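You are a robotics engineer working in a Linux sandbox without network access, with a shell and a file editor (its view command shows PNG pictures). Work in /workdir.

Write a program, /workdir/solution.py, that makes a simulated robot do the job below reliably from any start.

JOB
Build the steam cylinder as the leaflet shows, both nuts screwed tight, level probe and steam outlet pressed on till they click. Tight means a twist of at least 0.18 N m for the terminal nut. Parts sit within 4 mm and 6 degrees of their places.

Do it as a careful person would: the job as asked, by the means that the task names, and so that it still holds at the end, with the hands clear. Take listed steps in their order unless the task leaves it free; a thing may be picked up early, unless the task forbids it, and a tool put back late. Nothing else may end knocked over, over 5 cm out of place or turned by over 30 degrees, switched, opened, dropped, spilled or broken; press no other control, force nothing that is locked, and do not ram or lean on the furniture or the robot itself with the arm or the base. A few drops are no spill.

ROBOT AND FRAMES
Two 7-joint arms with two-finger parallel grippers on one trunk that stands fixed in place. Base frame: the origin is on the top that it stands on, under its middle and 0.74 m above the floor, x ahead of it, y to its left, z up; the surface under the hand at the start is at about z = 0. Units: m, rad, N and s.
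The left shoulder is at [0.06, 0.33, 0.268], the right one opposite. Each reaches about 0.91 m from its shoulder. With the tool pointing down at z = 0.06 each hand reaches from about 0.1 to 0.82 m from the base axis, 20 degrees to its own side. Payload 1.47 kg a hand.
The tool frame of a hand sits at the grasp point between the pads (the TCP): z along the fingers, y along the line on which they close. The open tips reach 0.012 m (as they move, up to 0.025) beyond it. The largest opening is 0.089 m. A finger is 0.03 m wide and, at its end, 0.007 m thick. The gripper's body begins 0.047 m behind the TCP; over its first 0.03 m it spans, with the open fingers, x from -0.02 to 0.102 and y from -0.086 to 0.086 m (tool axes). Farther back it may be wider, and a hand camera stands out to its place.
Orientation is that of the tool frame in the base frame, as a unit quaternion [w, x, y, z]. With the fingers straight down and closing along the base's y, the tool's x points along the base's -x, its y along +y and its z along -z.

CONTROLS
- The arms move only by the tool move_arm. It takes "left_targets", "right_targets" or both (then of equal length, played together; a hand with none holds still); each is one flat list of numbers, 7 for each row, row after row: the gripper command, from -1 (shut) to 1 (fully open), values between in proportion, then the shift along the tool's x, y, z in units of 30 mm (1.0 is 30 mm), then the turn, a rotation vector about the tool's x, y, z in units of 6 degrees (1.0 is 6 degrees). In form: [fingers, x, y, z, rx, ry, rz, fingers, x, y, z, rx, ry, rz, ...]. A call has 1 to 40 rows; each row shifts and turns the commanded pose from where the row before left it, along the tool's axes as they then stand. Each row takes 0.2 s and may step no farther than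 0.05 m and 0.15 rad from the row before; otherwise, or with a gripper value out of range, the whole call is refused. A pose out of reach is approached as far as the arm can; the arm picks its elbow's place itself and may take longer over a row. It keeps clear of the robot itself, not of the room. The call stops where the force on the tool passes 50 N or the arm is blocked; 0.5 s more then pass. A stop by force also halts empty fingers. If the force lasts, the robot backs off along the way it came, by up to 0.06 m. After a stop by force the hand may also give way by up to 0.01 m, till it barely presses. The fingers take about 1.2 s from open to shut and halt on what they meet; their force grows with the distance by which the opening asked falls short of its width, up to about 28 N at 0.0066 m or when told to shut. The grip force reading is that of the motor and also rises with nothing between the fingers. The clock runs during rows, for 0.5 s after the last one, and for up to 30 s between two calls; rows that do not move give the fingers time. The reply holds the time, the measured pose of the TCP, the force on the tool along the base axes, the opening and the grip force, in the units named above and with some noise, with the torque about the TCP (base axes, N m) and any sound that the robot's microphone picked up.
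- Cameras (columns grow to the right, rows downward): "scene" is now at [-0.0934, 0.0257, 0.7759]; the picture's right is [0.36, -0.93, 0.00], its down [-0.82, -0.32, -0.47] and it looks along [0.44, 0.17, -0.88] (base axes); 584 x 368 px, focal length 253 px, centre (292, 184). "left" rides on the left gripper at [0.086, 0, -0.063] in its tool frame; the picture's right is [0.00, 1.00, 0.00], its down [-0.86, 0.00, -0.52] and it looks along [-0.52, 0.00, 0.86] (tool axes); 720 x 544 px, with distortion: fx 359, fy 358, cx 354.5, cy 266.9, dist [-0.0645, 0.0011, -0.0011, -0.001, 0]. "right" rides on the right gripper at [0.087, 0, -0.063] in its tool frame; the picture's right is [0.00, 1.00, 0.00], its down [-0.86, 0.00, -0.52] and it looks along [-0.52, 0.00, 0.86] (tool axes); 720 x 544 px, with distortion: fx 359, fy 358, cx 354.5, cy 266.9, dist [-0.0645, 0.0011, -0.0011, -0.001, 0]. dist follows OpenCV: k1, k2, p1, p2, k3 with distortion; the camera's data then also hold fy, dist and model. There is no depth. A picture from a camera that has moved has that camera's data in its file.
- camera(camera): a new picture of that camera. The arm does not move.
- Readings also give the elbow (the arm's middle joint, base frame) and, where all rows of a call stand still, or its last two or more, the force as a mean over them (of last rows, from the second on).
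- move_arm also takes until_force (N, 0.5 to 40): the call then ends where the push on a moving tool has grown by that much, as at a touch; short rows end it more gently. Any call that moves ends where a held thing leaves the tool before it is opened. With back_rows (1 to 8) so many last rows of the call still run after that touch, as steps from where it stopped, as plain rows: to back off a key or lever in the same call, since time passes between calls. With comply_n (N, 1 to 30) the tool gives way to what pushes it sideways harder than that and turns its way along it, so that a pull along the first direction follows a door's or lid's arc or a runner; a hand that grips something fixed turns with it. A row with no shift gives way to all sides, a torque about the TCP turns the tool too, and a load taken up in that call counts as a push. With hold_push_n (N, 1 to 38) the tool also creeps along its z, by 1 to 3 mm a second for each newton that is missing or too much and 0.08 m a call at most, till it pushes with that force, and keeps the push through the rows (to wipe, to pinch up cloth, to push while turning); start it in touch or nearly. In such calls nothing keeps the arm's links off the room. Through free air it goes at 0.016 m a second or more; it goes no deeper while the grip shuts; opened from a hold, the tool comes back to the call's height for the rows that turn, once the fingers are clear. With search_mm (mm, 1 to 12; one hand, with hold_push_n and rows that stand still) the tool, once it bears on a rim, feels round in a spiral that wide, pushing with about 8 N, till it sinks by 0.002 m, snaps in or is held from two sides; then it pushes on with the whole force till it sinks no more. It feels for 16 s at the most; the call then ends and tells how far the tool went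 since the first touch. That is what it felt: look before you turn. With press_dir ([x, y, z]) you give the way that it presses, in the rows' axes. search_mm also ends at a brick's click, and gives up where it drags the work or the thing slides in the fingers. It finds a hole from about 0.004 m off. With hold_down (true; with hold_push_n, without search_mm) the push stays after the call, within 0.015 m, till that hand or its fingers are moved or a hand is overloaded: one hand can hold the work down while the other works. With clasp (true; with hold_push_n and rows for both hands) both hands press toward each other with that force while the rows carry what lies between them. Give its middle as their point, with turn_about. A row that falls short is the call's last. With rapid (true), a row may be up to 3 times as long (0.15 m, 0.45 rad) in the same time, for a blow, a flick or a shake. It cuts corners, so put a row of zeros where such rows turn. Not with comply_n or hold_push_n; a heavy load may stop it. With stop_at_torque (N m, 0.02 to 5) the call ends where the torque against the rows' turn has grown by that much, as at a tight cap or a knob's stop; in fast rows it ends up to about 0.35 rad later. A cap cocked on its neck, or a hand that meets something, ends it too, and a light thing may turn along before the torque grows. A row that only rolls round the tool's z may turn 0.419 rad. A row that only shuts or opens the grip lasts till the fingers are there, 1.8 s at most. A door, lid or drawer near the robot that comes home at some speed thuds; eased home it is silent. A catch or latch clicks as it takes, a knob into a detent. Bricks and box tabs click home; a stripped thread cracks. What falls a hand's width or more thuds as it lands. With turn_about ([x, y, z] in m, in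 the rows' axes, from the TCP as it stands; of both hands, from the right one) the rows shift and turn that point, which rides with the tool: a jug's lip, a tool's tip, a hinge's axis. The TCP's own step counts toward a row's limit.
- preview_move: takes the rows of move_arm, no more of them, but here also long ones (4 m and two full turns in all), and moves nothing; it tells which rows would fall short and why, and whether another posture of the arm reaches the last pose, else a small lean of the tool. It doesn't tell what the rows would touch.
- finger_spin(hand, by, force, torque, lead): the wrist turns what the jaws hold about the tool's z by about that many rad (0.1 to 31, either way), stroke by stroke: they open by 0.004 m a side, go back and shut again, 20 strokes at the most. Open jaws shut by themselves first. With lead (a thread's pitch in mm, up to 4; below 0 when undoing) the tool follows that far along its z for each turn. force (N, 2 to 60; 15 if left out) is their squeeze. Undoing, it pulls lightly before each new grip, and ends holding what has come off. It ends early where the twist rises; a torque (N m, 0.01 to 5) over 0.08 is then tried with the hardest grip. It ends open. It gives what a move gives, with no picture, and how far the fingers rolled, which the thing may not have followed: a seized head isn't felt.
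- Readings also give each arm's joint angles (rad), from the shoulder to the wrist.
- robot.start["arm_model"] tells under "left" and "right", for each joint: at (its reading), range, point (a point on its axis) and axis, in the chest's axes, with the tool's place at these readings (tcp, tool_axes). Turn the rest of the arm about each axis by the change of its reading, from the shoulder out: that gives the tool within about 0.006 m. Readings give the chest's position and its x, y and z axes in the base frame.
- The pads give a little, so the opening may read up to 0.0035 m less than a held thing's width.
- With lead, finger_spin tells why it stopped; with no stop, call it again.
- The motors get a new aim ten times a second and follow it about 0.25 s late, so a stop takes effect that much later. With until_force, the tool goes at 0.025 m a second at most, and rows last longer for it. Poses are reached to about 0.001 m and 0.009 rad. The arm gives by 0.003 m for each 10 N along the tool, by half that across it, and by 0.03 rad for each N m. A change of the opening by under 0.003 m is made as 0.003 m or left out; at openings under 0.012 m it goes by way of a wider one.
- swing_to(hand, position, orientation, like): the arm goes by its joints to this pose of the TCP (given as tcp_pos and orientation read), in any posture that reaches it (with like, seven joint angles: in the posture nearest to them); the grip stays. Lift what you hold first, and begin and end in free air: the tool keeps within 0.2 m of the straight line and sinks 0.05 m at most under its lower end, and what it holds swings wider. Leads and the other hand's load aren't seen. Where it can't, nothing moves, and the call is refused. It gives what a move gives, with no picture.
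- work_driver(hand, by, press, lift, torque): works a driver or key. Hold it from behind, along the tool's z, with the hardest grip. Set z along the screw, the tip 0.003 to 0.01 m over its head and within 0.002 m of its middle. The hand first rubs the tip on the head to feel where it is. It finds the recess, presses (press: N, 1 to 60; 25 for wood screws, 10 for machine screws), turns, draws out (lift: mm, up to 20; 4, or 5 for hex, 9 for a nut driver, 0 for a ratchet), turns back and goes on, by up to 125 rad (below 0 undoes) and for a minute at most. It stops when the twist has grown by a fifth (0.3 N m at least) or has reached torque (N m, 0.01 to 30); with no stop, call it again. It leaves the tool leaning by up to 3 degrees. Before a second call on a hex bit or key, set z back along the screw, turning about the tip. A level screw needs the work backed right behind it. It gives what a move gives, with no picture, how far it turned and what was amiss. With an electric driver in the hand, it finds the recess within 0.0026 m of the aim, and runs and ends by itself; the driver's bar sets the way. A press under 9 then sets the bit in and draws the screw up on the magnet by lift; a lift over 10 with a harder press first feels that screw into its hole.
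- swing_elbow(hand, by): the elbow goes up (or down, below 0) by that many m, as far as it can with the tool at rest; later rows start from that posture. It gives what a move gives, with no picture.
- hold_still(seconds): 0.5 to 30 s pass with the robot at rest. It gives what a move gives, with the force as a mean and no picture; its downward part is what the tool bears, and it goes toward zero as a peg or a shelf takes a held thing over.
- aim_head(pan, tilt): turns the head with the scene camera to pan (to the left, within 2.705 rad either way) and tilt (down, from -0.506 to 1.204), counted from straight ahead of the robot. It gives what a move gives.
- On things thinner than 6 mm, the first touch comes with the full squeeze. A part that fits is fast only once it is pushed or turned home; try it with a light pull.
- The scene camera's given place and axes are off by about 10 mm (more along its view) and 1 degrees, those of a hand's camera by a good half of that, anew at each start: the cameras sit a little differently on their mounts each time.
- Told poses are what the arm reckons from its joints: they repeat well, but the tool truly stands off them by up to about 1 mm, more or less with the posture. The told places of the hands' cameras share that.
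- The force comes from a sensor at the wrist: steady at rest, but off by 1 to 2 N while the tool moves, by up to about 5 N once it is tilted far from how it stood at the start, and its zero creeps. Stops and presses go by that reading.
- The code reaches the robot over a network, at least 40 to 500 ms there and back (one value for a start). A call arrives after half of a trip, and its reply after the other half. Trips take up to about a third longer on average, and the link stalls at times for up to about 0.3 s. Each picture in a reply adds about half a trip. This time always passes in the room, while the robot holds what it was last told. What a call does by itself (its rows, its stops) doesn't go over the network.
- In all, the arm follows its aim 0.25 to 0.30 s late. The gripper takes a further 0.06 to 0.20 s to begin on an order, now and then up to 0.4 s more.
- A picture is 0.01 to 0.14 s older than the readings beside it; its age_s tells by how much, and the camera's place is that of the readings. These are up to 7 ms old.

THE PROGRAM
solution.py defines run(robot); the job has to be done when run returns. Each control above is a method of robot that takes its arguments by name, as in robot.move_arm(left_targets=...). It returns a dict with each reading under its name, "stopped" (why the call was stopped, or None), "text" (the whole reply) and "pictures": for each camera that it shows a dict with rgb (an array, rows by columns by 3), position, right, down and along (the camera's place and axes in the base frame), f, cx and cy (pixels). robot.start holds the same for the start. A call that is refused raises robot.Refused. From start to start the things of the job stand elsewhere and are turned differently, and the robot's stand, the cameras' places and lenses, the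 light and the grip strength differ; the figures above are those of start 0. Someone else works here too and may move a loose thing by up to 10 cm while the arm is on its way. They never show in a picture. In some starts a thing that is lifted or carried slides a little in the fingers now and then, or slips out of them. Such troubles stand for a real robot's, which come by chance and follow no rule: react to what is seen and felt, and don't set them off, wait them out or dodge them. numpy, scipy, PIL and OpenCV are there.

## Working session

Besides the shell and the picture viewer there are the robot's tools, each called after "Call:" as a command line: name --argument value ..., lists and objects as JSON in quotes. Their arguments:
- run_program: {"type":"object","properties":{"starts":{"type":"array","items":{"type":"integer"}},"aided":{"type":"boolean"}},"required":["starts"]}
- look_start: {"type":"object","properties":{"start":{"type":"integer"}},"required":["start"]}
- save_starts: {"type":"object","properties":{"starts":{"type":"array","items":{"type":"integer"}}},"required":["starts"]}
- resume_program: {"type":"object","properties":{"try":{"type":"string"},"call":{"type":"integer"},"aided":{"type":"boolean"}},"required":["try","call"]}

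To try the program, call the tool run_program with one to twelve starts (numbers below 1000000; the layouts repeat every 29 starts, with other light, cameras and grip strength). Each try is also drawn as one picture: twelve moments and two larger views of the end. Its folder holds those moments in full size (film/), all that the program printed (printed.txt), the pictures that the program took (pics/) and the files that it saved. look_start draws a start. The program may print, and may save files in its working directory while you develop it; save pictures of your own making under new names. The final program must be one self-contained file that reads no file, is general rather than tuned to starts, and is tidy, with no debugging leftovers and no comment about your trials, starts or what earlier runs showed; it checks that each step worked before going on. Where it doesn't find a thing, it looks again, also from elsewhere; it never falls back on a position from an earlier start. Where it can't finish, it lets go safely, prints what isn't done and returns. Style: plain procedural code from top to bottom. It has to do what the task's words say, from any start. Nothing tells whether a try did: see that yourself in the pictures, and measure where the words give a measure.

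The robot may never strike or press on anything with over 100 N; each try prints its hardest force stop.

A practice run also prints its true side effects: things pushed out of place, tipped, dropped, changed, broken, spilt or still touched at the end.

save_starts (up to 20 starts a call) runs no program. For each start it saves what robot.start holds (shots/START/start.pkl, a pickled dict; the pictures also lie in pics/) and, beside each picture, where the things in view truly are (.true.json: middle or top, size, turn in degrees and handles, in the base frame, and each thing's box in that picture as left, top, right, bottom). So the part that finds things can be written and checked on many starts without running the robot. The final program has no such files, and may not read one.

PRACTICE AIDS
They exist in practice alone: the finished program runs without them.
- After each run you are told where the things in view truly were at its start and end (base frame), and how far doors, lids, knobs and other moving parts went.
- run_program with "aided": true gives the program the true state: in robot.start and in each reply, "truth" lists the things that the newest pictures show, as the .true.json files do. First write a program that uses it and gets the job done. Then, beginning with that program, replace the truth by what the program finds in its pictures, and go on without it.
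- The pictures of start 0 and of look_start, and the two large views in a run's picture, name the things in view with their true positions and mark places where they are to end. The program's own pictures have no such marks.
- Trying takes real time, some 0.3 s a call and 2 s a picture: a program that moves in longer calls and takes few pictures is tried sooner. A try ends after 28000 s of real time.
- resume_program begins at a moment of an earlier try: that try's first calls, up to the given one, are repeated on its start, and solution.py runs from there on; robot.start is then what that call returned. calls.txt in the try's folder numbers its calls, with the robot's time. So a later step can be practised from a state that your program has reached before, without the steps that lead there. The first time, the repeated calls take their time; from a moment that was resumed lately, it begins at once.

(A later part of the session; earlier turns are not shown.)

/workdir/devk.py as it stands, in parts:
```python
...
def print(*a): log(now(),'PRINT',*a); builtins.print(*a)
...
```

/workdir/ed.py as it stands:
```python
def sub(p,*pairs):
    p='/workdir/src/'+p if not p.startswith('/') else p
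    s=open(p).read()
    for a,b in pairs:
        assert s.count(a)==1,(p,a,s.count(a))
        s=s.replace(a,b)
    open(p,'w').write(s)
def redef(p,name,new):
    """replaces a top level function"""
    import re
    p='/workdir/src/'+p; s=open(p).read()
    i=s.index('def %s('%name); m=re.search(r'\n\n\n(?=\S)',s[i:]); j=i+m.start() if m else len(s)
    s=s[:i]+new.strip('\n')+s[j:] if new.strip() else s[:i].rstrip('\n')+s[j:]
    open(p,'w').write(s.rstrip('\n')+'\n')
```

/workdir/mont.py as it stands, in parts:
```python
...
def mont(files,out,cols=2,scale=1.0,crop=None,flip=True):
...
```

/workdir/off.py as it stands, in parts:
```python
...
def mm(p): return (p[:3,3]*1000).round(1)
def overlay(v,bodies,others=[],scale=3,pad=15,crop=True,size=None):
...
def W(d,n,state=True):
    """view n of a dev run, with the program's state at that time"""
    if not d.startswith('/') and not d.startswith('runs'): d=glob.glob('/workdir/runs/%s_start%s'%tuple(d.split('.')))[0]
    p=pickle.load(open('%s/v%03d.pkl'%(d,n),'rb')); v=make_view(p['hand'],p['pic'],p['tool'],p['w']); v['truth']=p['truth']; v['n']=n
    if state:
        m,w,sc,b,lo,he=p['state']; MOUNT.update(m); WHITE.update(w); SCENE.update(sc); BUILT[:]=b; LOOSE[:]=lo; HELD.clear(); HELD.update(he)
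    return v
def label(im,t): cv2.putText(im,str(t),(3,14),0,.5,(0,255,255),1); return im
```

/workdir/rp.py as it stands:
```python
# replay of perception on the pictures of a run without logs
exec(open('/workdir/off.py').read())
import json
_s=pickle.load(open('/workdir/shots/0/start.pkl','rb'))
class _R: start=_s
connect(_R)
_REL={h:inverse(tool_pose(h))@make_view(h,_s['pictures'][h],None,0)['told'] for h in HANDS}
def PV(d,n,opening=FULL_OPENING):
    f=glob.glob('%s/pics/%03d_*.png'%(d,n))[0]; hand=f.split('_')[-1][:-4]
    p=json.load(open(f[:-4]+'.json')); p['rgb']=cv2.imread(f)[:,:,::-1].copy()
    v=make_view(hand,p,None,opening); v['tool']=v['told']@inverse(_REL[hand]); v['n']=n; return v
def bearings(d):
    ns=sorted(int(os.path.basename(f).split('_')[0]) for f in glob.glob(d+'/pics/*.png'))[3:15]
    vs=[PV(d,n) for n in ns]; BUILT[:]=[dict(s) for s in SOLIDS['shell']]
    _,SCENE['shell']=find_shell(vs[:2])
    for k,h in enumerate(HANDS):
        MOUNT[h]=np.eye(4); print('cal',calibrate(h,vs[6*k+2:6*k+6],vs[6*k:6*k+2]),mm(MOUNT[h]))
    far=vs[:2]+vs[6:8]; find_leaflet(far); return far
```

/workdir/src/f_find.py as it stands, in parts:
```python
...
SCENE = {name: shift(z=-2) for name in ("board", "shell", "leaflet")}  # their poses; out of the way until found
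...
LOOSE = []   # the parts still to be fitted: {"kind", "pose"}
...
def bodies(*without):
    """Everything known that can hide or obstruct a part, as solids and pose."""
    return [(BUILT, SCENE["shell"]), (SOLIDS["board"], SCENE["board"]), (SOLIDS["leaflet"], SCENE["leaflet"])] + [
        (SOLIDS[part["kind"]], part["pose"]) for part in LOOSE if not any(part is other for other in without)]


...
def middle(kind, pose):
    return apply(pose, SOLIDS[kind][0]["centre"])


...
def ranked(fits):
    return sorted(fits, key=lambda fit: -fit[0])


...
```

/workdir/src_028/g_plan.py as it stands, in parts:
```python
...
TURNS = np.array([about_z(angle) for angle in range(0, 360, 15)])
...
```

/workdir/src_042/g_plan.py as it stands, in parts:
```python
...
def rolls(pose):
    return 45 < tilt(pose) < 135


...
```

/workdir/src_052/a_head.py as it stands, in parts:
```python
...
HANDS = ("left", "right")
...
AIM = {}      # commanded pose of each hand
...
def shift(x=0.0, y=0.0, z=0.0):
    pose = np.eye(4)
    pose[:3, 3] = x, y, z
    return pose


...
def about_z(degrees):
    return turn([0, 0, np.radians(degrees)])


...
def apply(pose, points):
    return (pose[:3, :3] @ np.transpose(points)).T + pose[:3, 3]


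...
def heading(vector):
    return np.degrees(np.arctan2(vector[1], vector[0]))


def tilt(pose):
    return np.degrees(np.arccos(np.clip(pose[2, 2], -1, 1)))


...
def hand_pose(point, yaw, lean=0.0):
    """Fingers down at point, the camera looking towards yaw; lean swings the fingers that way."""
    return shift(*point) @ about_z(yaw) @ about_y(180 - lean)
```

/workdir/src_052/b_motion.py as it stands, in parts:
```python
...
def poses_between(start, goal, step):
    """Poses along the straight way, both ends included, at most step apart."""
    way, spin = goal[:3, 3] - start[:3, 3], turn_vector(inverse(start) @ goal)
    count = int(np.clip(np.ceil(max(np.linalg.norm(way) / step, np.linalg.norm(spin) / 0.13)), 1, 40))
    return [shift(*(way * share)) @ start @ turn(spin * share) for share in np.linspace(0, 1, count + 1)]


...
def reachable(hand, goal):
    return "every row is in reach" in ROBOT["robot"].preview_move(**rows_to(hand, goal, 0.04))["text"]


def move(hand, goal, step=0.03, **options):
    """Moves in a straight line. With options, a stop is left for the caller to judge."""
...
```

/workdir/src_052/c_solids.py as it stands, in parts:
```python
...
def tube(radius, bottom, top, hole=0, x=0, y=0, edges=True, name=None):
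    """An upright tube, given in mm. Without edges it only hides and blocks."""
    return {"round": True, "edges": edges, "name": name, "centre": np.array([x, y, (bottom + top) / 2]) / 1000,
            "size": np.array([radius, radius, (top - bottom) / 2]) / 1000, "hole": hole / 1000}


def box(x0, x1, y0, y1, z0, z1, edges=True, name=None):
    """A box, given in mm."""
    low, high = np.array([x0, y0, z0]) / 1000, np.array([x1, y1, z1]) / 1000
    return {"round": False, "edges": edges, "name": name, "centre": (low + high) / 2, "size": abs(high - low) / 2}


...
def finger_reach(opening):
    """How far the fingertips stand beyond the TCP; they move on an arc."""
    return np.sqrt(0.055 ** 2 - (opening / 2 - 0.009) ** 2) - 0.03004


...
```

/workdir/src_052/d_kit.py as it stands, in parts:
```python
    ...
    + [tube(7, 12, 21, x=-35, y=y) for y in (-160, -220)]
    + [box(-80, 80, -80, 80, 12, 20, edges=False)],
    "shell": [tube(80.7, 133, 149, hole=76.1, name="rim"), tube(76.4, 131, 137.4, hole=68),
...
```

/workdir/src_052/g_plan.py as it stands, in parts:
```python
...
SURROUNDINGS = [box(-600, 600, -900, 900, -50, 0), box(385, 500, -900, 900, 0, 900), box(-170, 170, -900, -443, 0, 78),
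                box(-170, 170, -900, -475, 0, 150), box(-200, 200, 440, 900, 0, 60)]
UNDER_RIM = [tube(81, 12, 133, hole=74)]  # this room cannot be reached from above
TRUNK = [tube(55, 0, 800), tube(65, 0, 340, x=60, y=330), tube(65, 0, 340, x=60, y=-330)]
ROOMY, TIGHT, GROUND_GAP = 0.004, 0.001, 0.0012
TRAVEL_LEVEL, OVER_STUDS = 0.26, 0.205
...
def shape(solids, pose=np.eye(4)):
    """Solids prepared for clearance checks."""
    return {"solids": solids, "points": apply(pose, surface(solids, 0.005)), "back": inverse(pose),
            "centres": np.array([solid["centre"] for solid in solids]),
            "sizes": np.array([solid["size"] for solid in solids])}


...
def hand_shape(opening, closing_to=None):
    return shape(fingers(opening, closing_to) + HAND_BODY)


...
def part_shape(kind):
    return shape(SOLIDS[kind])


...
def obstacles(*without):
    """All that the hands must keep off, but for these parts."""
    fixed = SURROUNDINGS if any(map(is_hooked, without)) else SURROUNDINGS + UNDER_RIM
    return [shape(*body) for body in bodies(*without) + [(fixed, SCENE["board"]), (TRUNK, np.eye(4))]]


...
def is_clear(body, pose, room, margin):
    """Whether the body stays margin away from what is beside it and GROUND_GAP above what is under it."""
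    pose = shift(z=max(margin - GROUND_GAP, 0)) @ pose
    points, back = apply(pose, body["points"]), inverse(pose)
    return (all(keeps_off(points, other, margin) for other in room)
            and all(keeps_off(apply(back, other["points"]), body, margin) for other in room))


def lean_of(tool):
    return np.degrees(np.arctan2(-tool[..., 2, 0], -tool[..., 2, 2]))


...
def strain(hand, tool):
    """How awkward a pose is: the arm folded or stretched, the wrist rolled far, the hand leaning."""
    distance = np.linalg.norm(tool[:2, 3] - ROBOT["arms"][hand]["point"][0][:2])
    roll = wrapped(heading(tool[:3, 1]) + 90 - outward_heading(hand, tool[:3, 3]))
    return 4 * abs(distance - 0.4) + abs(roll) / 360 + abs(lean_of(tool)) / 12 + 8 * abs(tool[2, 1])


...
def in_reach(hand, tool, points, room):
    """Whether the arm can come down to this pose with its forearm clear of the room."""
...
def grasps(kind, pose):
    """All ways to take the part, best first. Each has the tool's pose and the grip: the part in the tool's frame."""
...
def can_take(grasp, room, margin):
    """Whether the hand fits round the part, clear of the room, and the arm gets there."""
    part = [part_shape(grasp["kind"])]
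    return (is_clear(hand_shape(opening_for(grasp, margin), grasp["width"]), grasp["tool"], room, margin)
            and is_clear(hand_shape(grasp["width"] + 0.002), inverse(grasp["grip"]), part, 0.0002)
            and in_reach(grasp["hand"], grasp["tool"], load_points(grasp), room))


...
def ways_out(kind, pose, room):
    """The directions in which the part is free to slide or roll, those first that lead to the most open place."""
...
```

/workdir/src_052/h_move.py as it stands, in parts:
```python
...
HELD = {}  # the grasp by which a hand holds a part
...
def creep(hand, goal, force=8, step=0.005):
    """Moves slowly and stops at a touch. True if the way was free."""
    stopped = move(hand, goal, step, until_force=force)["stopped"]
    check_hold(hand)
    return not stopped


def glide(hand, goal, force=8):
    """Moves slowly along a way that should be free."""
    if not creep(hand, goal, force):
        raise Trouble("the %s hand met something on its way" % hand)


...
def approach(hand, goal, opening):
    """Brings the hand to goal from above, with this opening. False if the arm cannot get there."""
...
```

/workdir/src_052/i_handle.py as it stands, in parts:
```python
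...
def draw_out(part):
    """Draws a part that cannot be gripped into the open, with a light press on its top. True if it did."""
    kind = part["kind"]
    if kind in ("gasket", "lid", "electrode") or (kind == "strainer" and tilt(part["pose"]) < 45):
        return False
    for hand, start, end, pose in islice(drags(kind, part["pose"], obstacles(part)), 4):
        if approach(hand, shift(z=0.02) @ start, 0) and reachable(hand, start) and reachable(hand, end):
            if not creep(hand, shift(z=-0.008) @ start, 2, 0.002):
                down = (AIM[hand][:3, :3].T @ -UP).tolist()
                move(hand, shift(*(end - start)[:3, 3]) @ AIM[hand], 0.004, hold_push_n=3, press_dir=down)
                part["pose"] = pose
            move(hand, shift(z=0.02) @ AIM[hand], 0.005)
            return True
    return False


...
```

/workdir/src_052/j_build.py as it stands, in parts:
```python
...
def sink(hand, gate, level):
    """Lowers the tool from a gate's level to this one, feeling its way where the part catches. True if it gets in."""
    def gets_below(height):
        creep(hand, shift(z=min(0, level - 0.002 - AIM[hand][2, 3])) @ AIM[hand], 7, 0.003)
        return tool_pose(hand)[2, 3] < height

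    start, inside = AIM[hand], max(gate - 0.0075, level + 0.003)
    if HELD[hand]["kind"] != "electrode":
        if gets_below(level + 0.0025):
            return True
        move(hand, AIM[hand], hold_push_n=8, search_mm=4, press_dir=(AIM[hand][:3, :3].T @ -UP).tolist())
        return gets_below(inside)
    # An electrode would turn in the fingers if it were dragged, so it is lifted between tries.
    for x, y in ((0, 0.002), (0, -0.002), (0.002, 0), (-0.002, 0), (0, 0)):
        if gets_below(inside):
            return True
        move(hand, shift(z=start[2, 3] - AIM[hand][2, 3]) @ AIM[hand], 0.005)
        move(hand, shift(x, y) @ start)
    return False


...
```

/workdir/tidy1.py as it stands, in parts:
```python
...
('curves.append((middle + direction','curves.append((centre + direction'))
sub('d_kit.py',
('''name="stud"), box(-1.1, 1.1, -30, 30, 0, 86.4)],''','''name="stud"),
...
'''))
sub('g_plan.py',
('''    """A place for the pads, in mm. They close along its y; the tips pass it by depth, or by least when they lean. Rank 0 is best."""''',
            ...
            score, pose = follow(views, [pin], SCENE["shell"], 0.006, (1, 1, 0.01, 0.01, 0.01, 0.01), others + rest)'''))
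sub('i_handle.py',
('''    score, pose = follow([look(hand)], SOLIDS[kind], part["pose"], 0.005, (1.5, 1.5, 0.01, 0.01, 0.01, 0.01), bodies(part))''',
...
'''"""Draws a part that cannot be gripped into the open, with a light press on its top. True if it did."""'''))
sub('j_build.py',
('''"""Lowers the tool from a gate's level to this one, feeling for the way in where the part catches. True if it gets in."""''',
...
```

View /workdir/v1.png

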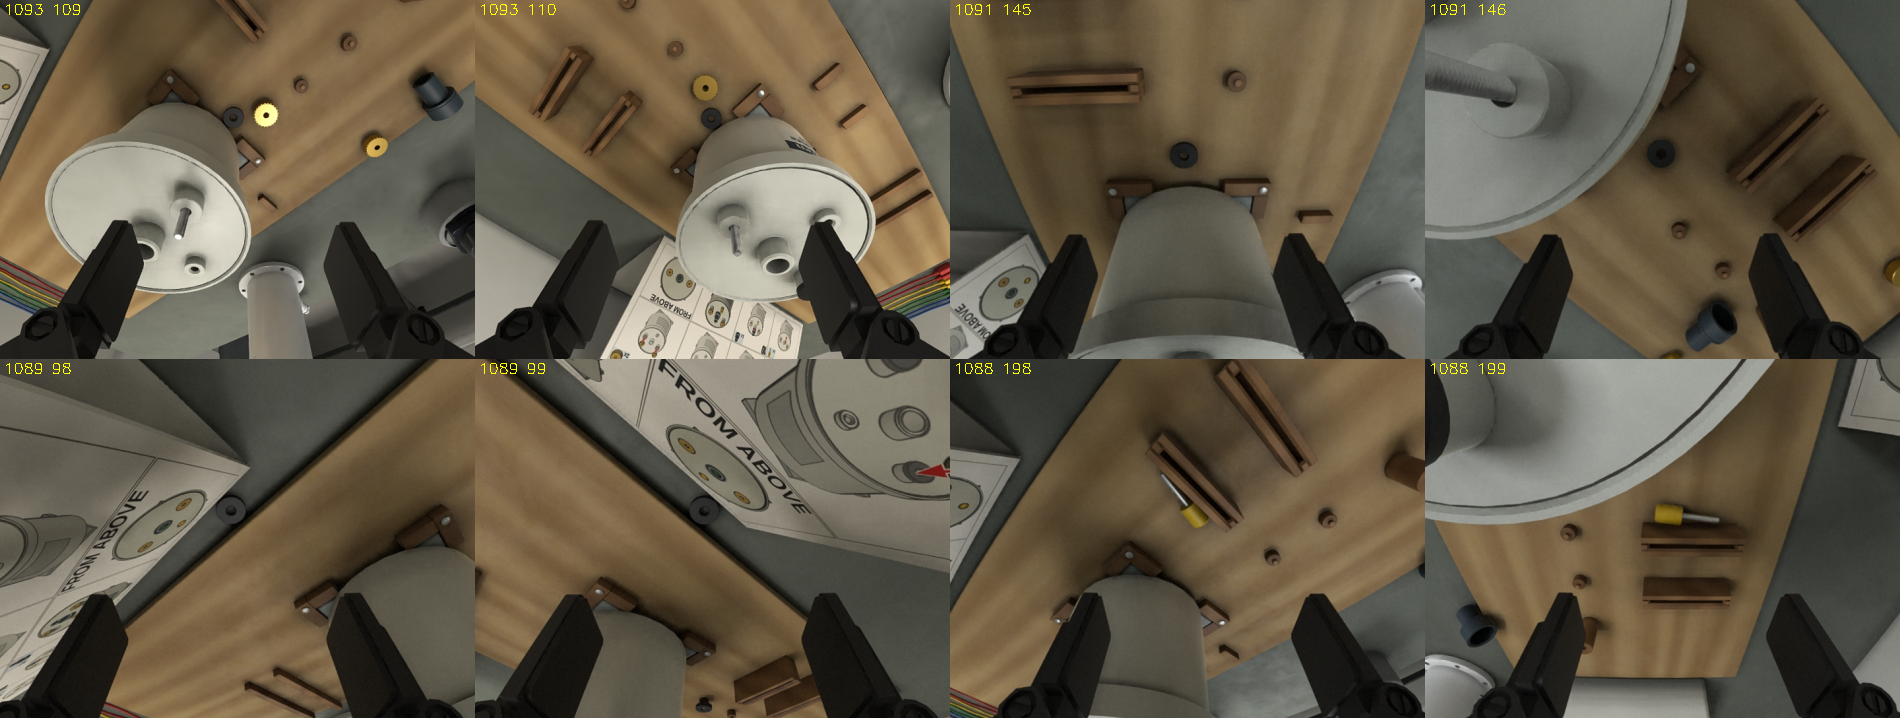

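```bash
cd /workdir; cat > t120.py <<'E'
exec(open('/workdir/rp.py').read())
def case(d,n,kind,c):
    W('053.'+d,n); part=min((p for p in LOOSE if p['kind']==kind),key=lambda p:np.linalg.norm(middle(**p)[:2]-c)); return part
CASES=(('1093',110,'washer',(.345,.146)),('1091',146,'washer',(.358,.081)),('1089',99,'washer',(.54,.18)),('1088',199,'probe',(.41,-.008)))
if __name__=='__main__':
  for c in CASES:
    part=case(*c); kind,pose=part['kind'],part['pose']; room=obstacles(part); t=time.time()
    ways=ways_out(kind,pose,room); print(c,mm(pose),[(round(heading(w)),d) for w,d in ways],round(time.time()-t))
    shut=hand_shape(0); crown=np.r_[middle(kind, pose)[:2], apply(pose, part_shape(kind)["points"])[:, 2].max()]
    out=heading(crown-SCENE['shell'][:3,3])
    for yaw in range(0,360,30):
        row=[]
        for lean in (-45,-30,-15,0,15,30,45,60):
            side=1 if lean>=0 else -1
            tool=hand_pose(crown,out+yaw,lean)@shift(-.015*side*(lean!=0),0,-finger_reach(0))
            bad=[i for i,o in enumerate(room) if not is_clear(shut,shift(z=-.002)@tool,[o],TIGHT)]
            row.append('%-7s'%(','.join(map(str,bad)) or 'OK'+''.join(h[0] for h in HANDS if in_reach(h,tool,shut['points'],room))))
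        print('  ',yaw,' '.join(row))
E
python3 t120.py; grep -n "def hand_pose" -A6 src/*.py
```

```text
('1093', 110, 'washer', (0.345, 0.146)) [345.  145.6  14.4] [] 0
   0 0,1,7   0,1,7   0,1,7   0,1,7   0,6,7   0,1,7   0,1,7   0,1,7  
   30 0,1,7   0,1,7   0,1,7   0,1,7   0,1,7   0,1,7   0,1,7   0,1,7  
   60 0,1,7   0,1,7   0,1,7   0,1,7   0,1,7   0,1,7   0,1,7   0,1,7,8
   90 0,1,7   0,1,7   0,1,7   0,1,7   0,1,7   0,1,7   0,1,7   0,1,7  
   120 0,1,7   0,1,7   0,1,6,7 0,1,7   0,1,7   0,1,7   0,1,7   0,1,7  
   150 0,1,7   0,1,7   0,1,6,7 0,1,7   0,1,7   0,1,7   0,1,7   0,1,7  
   180 0,1,7   0,1,7   0,6,7   0,1,7   0,1,7   0,1,7   0,1,7   0,1,7  
   210 0,1,7   0,1,7   0,1,7   0,1,7   0,1,7   0,1,7   0,1,7   0,1,7  
   240 0,1,7   0,1,7   0,1,7   0,1,7   0,1,7   0,1,7   0,1,7   0,1,7  
   270 0,1,7   0,1,7   0,1,7   0,1,7   0,1,7   0,1,7   0,1,7   0,1,7  
   300 0,1,7   0,1,7   0,1,7   0,1,7   0,1,6,7 0,1,7   0,1,7   0,1,7  
   330 0,1,7   0,1,7   0,1,7   0,1,7   0,1,6,7 0,1,7   0,1,7   0,1,7  
('1091', 146, 'washer', (0.358, 0.081)) [358.   80.8  12. ] [(-90, 0.06)] 0
   0 0,7     0,7     0,1,7   0,7     0,7     0,7     0,1,7   0,1,7  
   30 0,7     0,7     0,1,7   0,7     0,7     0,7     0,1,7   0,1,7  
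   60 0,7     0,7     0,7     0,7     0,7     0,7     0,1,7   0,1,7  
   90 0,7     0,7     0,7     0,7     0,7     0,7     0,1,7   0,1,7  
   120 0,7     0,7     0,7     0,7     0,7     0,7     1,7     1,7    
   150 0,7     0,7     0,7     0,7     0,1,7   0,7     1,7     1,3,7  
   180 0,7     0,7     0,7     0,7     0,1,7   0,7     1,7     1,7    
   210 0,7     0,7     0,7     0,7     0,1,7   0,1,7   1,7     1,7    
   240 0,7     0,7     0,7     0,7     0,7     0,1,7   1,7     1,7    
   270 0,7     0,7     0,7     0,7     0,7     0,7     0,1,7   0,1,7  
   300 0,7     0,7     0,7     0,7     0,7     0,7     0,1,7   0,1,7  
   330 0,7     0,7     0,1,7   0,7     0,7     0,7     0,1,7   0,1,7  
('1089', 99, 'washer', (0.54, 0.18)) [540.1 180.4   0. ] [] 0
   0 2,8     1,2     1,2     1,2     0,2,8   0,2,8   0,1,8   0,1,8  
   30 2       1,2     1,2     1,2     2       0,2,8   0,1,8   0,1,8  
   60 2       2       1,2     1,2     2       1       1,8     1,8    
   90 1,2     1       2       1,2     1,2     2       2,8     2,8    
   120 1       2       2       1,2     1,2     1,2     2,8     2,8    
   150 0,8     0,2,8   2       1,2     1,2     1,2     2,8     2,8    
   180 0,8     0,2     2       1,2     1,2     1,2     2,8     2,8    
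   210 0,1,8   0,2,8   2       1,2     1,2     1,2     2,8     2,8    
   240 1       1       2       1,2     1,2     2       2,8     2,8    
   270 2       2       1,2     1,2     2       1       1,2,8   1,2,8  
   300 2       1,2     1,2     1,2     2       2       1,8     1,8    
   330 2,8     1,2     1,2     1,2     2       0,2,8   0,1,8   0,1,8  
('1088', 199, 'probe', (0.41, -0.008)) [454.7 -14.4  18.4] [(82, 0.05)] 0
   0 1       1       0,4     0,1,4   0,1,4   0,1,4   0,1,4   0,1,4  
   30 1       1       0,1,4   0,1,4   0,1,4   0,1,4   0,1,4   0,1,4  
   60 1       1       1       1       0,1,4   0,1,4   0,1,4   0,1,4  
   90 1       1       1       1       1       1       1       1,4    
   120 0,1,4   0,1,4   0,1,4   1       1       1       1       1,4    
   150 0,1,4   0,1,4   0,1     1       OKlr    1       1       1,4    
   180 0,1,4   0,1,4   0,1,4   1       OKlr    1       1       1,4    
   210 0,1,4   0,1,4   0,1,4   1       1       1       1       1,4    
   240 0,1,4   0,1,4   0,1,4   1       1       1       1       1,4    
   270 1       1       1       1       1       1       1       1,2,4  
   300 1       1       1       1       0,1,4   0,1,4   0,1,4   0,1,4  
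   330 1       1       0,4     0,1,4   0,1,4   0,1,4   0,1,4   0,1,4  
src/a_head.py:94:def hand_pose(point, yaw, lean=0.0):
src/a_head.py-95-    """Fingers down at point, the camera looking towards yaw; lean swings the fingers that way."""
src/a_head.py-96-    return shift(*point) @ about_z(yaw) @ about_y(180 - lean)
src/a_head.py-97-
```

```bash
cd /workdir; cat devres.py; cat > t121.py <<'E'
exec(open('/workdir/off.py').read())
ims=[]
for d,n in (('1091',145),('1093',110),('1089',98),('1088',198)):
    v=W('053.'+d,n)
    br=[box(sx*40,sx*80,sy*70,sy*80,12,22) for sx in (-1,1) for sy in (-1,1)]+[box(sx*70,sx*80,sy*40,sy*80,12,22) for sx in (-1,1) for sy in (-1,1)]
    ims.append(label(overlay(v,[([tube(70.5,12,124)],SCENE['shell']),(br,SCENE['board'])],[([tube(69,12,133),tube(80,133,149)],SCENE['shell'])],size=800),n))
mont(ims,'v1.png',2,flip=False)
E
python3 t121.py; sed -n 1,25p src/c_solids.py; grep -h "hold_push_n': 3" runs/*/log.txt | wc -l; grep -l "hold_push_n': 3" runs/*/log.txt
```

```text
# practice only: goes on from a saved step of an earlier try
def run(robot):
    connect(robot)
    m,w,sc,b,lo,aim,op=pickle.load(open(STATEFILE,'rb')); MOUNT.update(m); WHITE.update(w); SCENE.update(sc); BUILT[:]=b; LOOSE[:]=lo
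    done,setbacks=int(STATEFILE[-6:-4]),1
    try:
        while done<LAST and setbacks<4:
            try: do_step(done,setbacks>0); done,setbacks=done+1,0
            except Trouble as t: setbacks+=1; print('Setback:',t)
        let_go()
    except Exception: log(traceback.format_exc())
    print('done',done)

# ---------------------------------------------------------------- solids

def tube(radius, bottom, top, hole=0, x=0, y=0, edges=True, name=None):
    """An upright tube, given in mm. Without edges it only hides and blocks."""
    return {"round": True, "edges": edges, "name": name, "centre": np.array([x, y, (bottom + top) / 2]) / 1000,
            "size": np.array([radius, radius, (top - bottom) / 2]) / 1000, "hole": hole / 1000}


def box(x0, x1, y0, y1, z0, z1, edges=True, name=None):
    """A box, given in mm."""
    low, high = np.array([x0, y0, z0]) / 1000, np.array([x1, y1, z1]) / 1000
    return {"round": False, "edges": edges, "name": name, "centre": (low + high) / 2, "size": abs(high - low) / 2}


def placed(solid, pose):
    """The solid moved to a pose that is upright and turned by a multiple of a right angle."""
    return dict(solid, centre=apply(pose, solid["centre"]), size=abs(pose[:3, :3]).round() @ solid["size"])


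def top_of(solid):
    return solid["centre"][2] + solid["size"][2]


def distance_to(solid, points):
27
runs/034_start0/log.txt
runs/034_start3/log.txt
runs/034_start7/log.txt
runs/035_start16/log.txt
runs/035_start22/log.txt
runs/035_start27/log.txt
runs/035_start3/log.txt
```

View /workdir/v1.png

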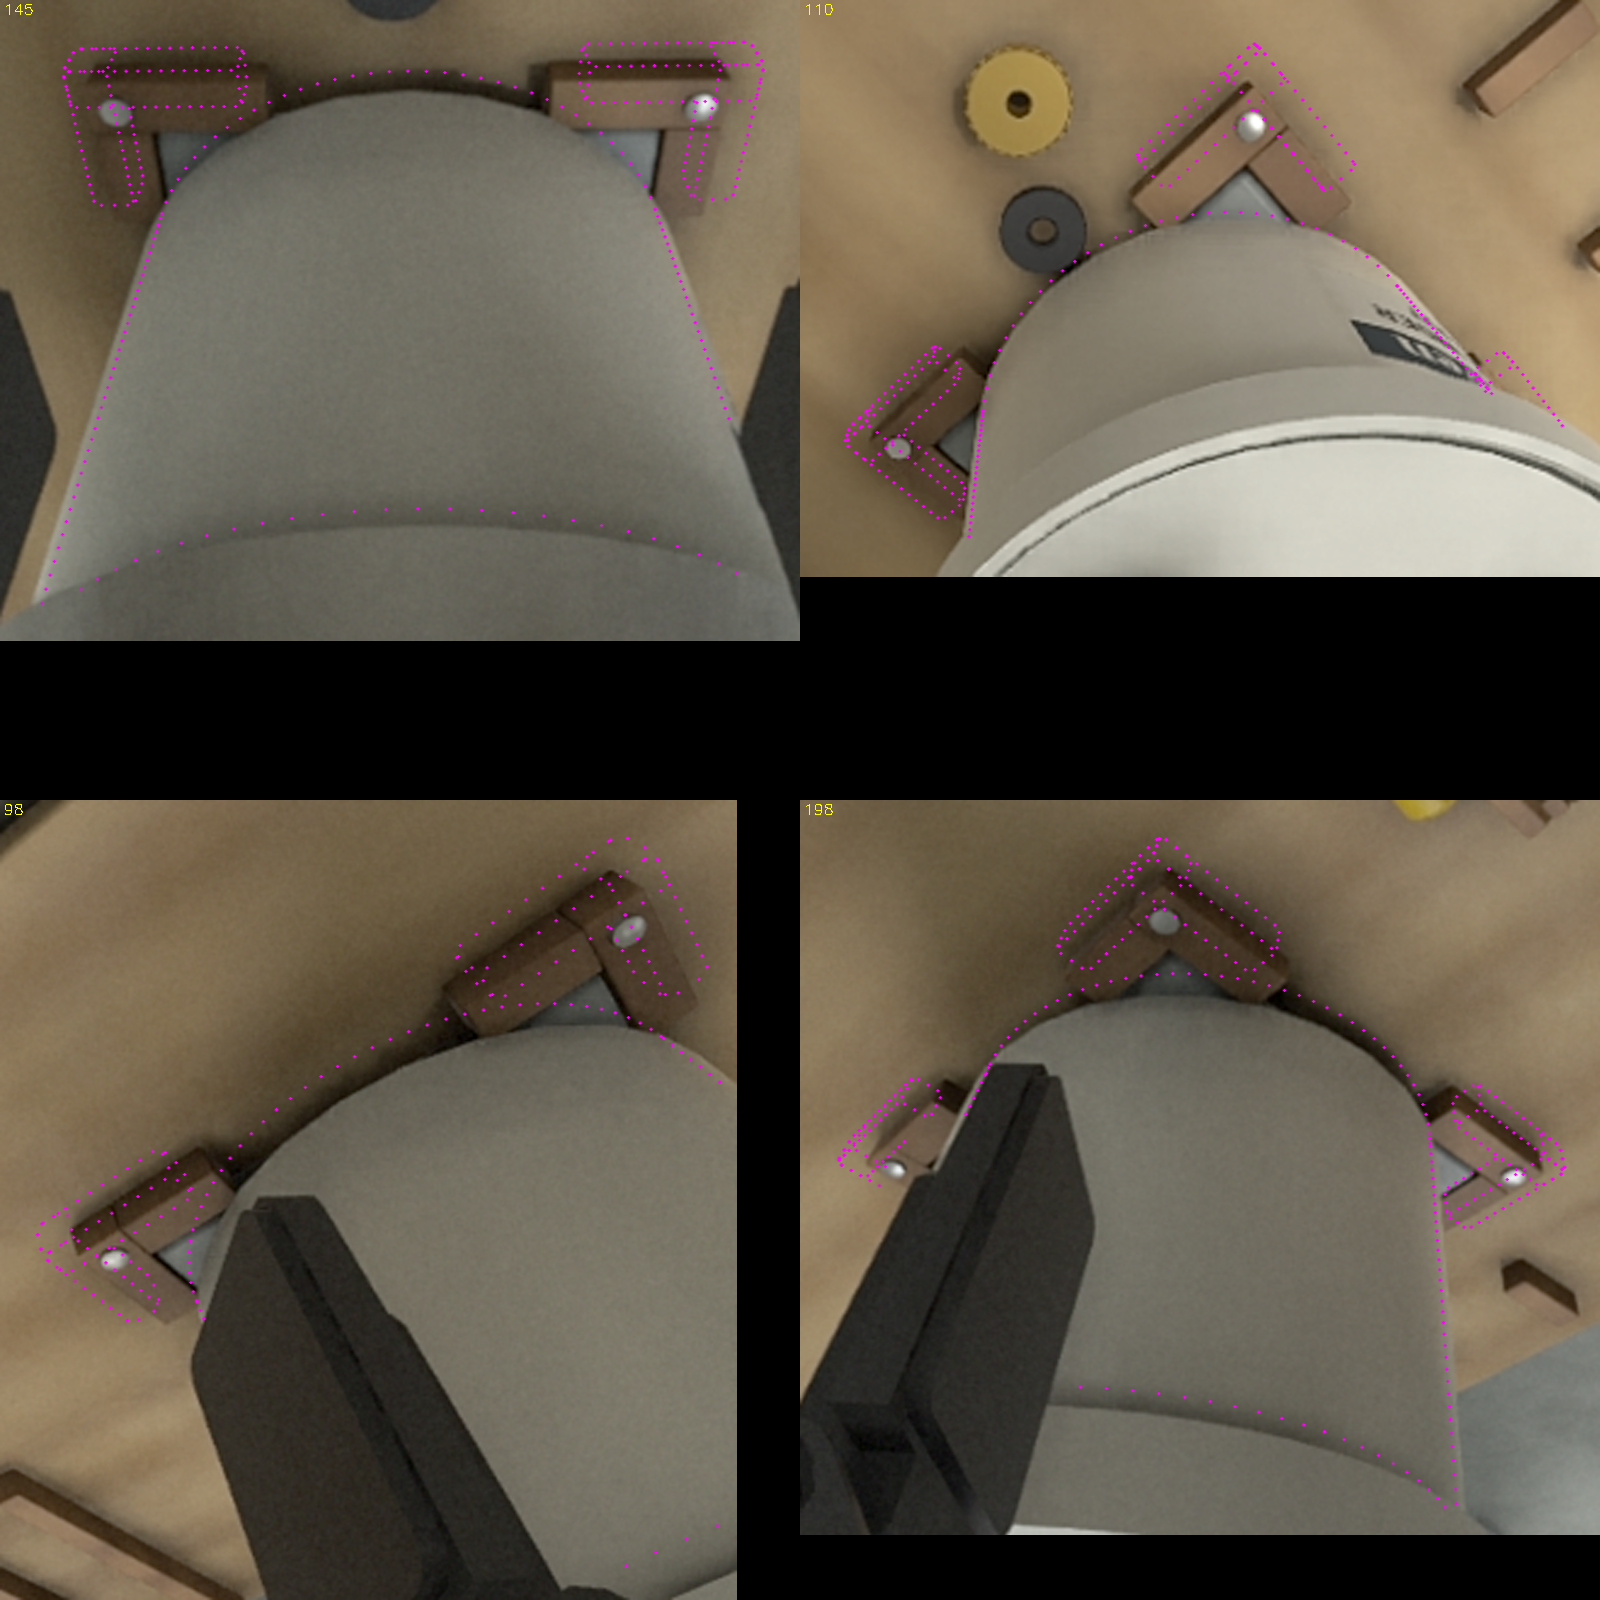

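```bash
cd /workdir; python3 - <<'E'
from ed import sub, redef
sub('d_kit.py',('''    + [box(-80, 80, -80, 80, 12, 20, edges=False)],''','''    + [box(34 * x, 76 * x, 34 * y, 76 * y, 12, 22, edges=False) for x, y in product((-1, 1), (-1, 1))],'''))
redef('g_plan.py','obstacles','''
def obstacles(*without, from_above=True):
    """All that the hands must keep off, but for these parts."""
    fixed = SURROUNDINGS + UNDER_RIM * (from_above and not any(map(is_hooked, without)))
    return [shape(*body) for body in bodies(*without) + [(fixed, SCENE["board"]), (TRUNK, np.eye(4))]]
''')
redef('g_plan.py','ways_out','''
def ways_out(part):
    """The directions and distances in which the part can slide or roll, those first that lead to the most open place."""
    kind, pose, ways = part["kind"], part["pose"], []
    body, room = part_shape(kind), obstacles(part)
    apart = [other for other in obstacles(part, from_above=False)
             if is_clear(body, shift(z=0.003) @ pose, [other], -0.003)]
    for way in (about_z(heading(pose[:3, 2])) @ TURNS[::6] if rolls(pose) else TURNS[::2])[:, :3, 0]:
        ends = [shift(*(way * distance)) @ pose for distance in np.arange(0.01, 0.085, 0.01)]
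        free = list(takewhile(lambda end: is_clear(body, shift(z=0.003) @ end, apart, -0.002), ends))
        if len(free) > 1:
            openness = sum(can_take(grasp, room, TIGHT) for grasp in grasps(kind, free[-1])[:400:5])
            ways.append((openness, way, len(free) * 0.01))
    return [way[1:] for way in ranked(ways) if way[0]]
''')
redef('g_plan.py','drags','''
def fingertips_on(point, way, rolling):
    """Poses in which the lower edge of the shut fingertips lies on the point, the most upright first.

    A part that rolls needs their full width, so then they trail behind that edge as they go this way.
    """
    yaws, spins = ((180,), (0, 180)) if rolling else ((180, 135, 225, 90, 270), (0, 180, 90, 270))
    for lean, yaw, spin in product((0, 15, 30, 45), yaws, spins):
        edge = shift(-0.007 if spin % 180 else -0.015, 0, -finger_reach(0))
        yield lean, hand_pose(point, heading(way) + yaw, lean) @ edge @ about_z(spin)


def drags(part):
    """Ways to draw the part out by the shut fingertips on its top: the hand, its two poses and the part's new one."""
    kind, pose, shut = part["kind"], part["pose"], hand_shape(0)
    room, slant_room = obstacles(part), obstacles(part, from_above=False)
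    crown = np.r_[middle(kind, pose)[:2], apply(pose, part_shape(kind)["points"])[:, 2].max()]
    crowns = [crown] + [crown + side * pose[:3, 2] for side in (-0.03, 0.03) if kind == "strainer"]
    for (way, distance), crown in product(ways_out(part), crowns):
        stroke, rolling = way * min(distance, 0.04), rolls(pose) and abs(way @ pose[:3, 2]) < 0.5
        lag = stroke / 2 * rolling
        for lean, start in fingertips_on(crown + 0.005 * way, way, rolling):
            end = shift(*stroke[:2], -np.linalg.norm(lag) * np.tan(np.radians(lean))) @ start
            low = [shift(z=-0.002) @ tool for tool in poses_between(start, end, 0.02)]
            high = [tool @ SLANT for tool in (start, end)]
            if (all(is_clear(shut, tool, slant_room, TIGHT) for tool in low)
                    and all(is_clear(shut, tool, room, ROOMY) for tool in high)):
                for hand in sorted(HANDS, key=lambda hand: strain(hand, start)):
                    if all(in_reach(hand, tool, shut["points"], room) for tool in low + high):
                        yield hand, start, shift(*stroke) @ start, shift(*(stroke - lag)) @ pose
''')
sub('g_plan.py',('''ROOMY, TIGHT, GROUND_GAP''','''SLANT = shift(z=-0.05)                    # from here the fingertips go in along their own line
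ROOMY, TIGHT, GROUND_GAP'''))
sub('i_handle.py',('''    for hand, start, end, pose in islice(drags(kind, part["pose"], obstacles(part)), 4):
        if approach(hand, shift(z=0.02) @ start, 0) and reachable(hand, start) and reachable(hand, end):
            if not creep(hand, shift(z=-0.008) @ start, 2, 0.002):
''','''    for hand, start, end, pose in islice(drags(part), 4):
        if approach(hand, start @ SLANT, 0) and reachable(hand, start) and reachable(hand, end):
            glide(hand, start @ shift(z=-0.01), 5)
            if not creep(hand, start @ shift(z=0.008), 2, 0.002):
'''),('''            move(hand, shift(z=0.02) @ AIM[hand], 0.005)
            return True
''','''            move(hand, AIM[hand] @ SLANT, 0.005)
            return True
'''))
sub('j_build.py',('''    if HELD[hand]["kind"] != "electrode":
''','''    if HELD[hand]["kind"] == "gasket":  # it is let go just over the rim, which a finger may touch first
        return gets_below(level + 0.007)
    if HELD[hand]["kind"] != "electrode":
'''))
E
cat > t122.py <<'E'
exec(open('/workdir/t120.py').read().replace("__name__=='__main__'","0"))
for c in CASES:
    part=case(*c); t=time.time()
    print(c,[(round(heading(w)),d) for w,d in ways_out(part)],round(time.time()-t))
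    for hand,start,end,pose in islice(drags(part),4):
        print('   ',hand,'tilt %.0f lean %.0f yaw %.0f'%(180-tilt(start),lean_of(start),heading(start[:3,1])-90),mm(start),mm(end),mm(pose),round(time.time()-t))
E
python3 t122.py
```

```text
('1093', 110, 'washer', (0.345, 0.146)) [(-60, 0.07), (-30, 0.08)] 0
('1091', 146, 'washer', (0.358, 0.081)) [(-90, 0.08), (-150, 0.08), (-60, 0.05), (-120, 0.05), (-30, 0.08)] 1
    left tilt 30 lean 30 yaw 90 [358.   76.7  45.2] [358.   36.7  45.2] [358.   40.8  12. ] 2
    right tilt 30 lean 30 yaw 90 [358.   76.7  45.2] [358.   36.7  45.2] [358.   40.8  12. ] 2
    left tilt 30 lean 0 yaw -0 [358.   69.8  41.2] [358.   29.8  41.2] [358.   40.8  12. ] 2
    right tilt 30 lean 0 yaw -0 [358.   69.8  41.2] [358.   29.8  41.2] [358.   40.8  12. ] 2
('1089', 99, 'washer', (0.54, 0.18)) [(-90, 0.08)] 0
('1088', 199, 'probe', (0.41, -0.008)) [(172, 0.08), (82, 0.05), (-8, 0.04)] 0
    left tilt 15 lean 15 yaw 82 [406.2   0.7  56.2] [366.6   6.3  56.2] [415.1  -8.9  18.4] 1
    right tilt 15 lean 15 yaw 82 [406.2   0.7  56.2] [366.6   6.3  56.2] [415.1  -8.9  18.4] 1
    left tilt 0 lean 0 yaw 82 [417.1   6.   53.2] [456.7   0.4  53.2] [494.3 -20.   18.4] 1
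    right tilt 0 lean 0 yaw 82 [417.1   6.   53.2] [456.7   0.4  53.2] [494.3 -20.   18.4] 1
```

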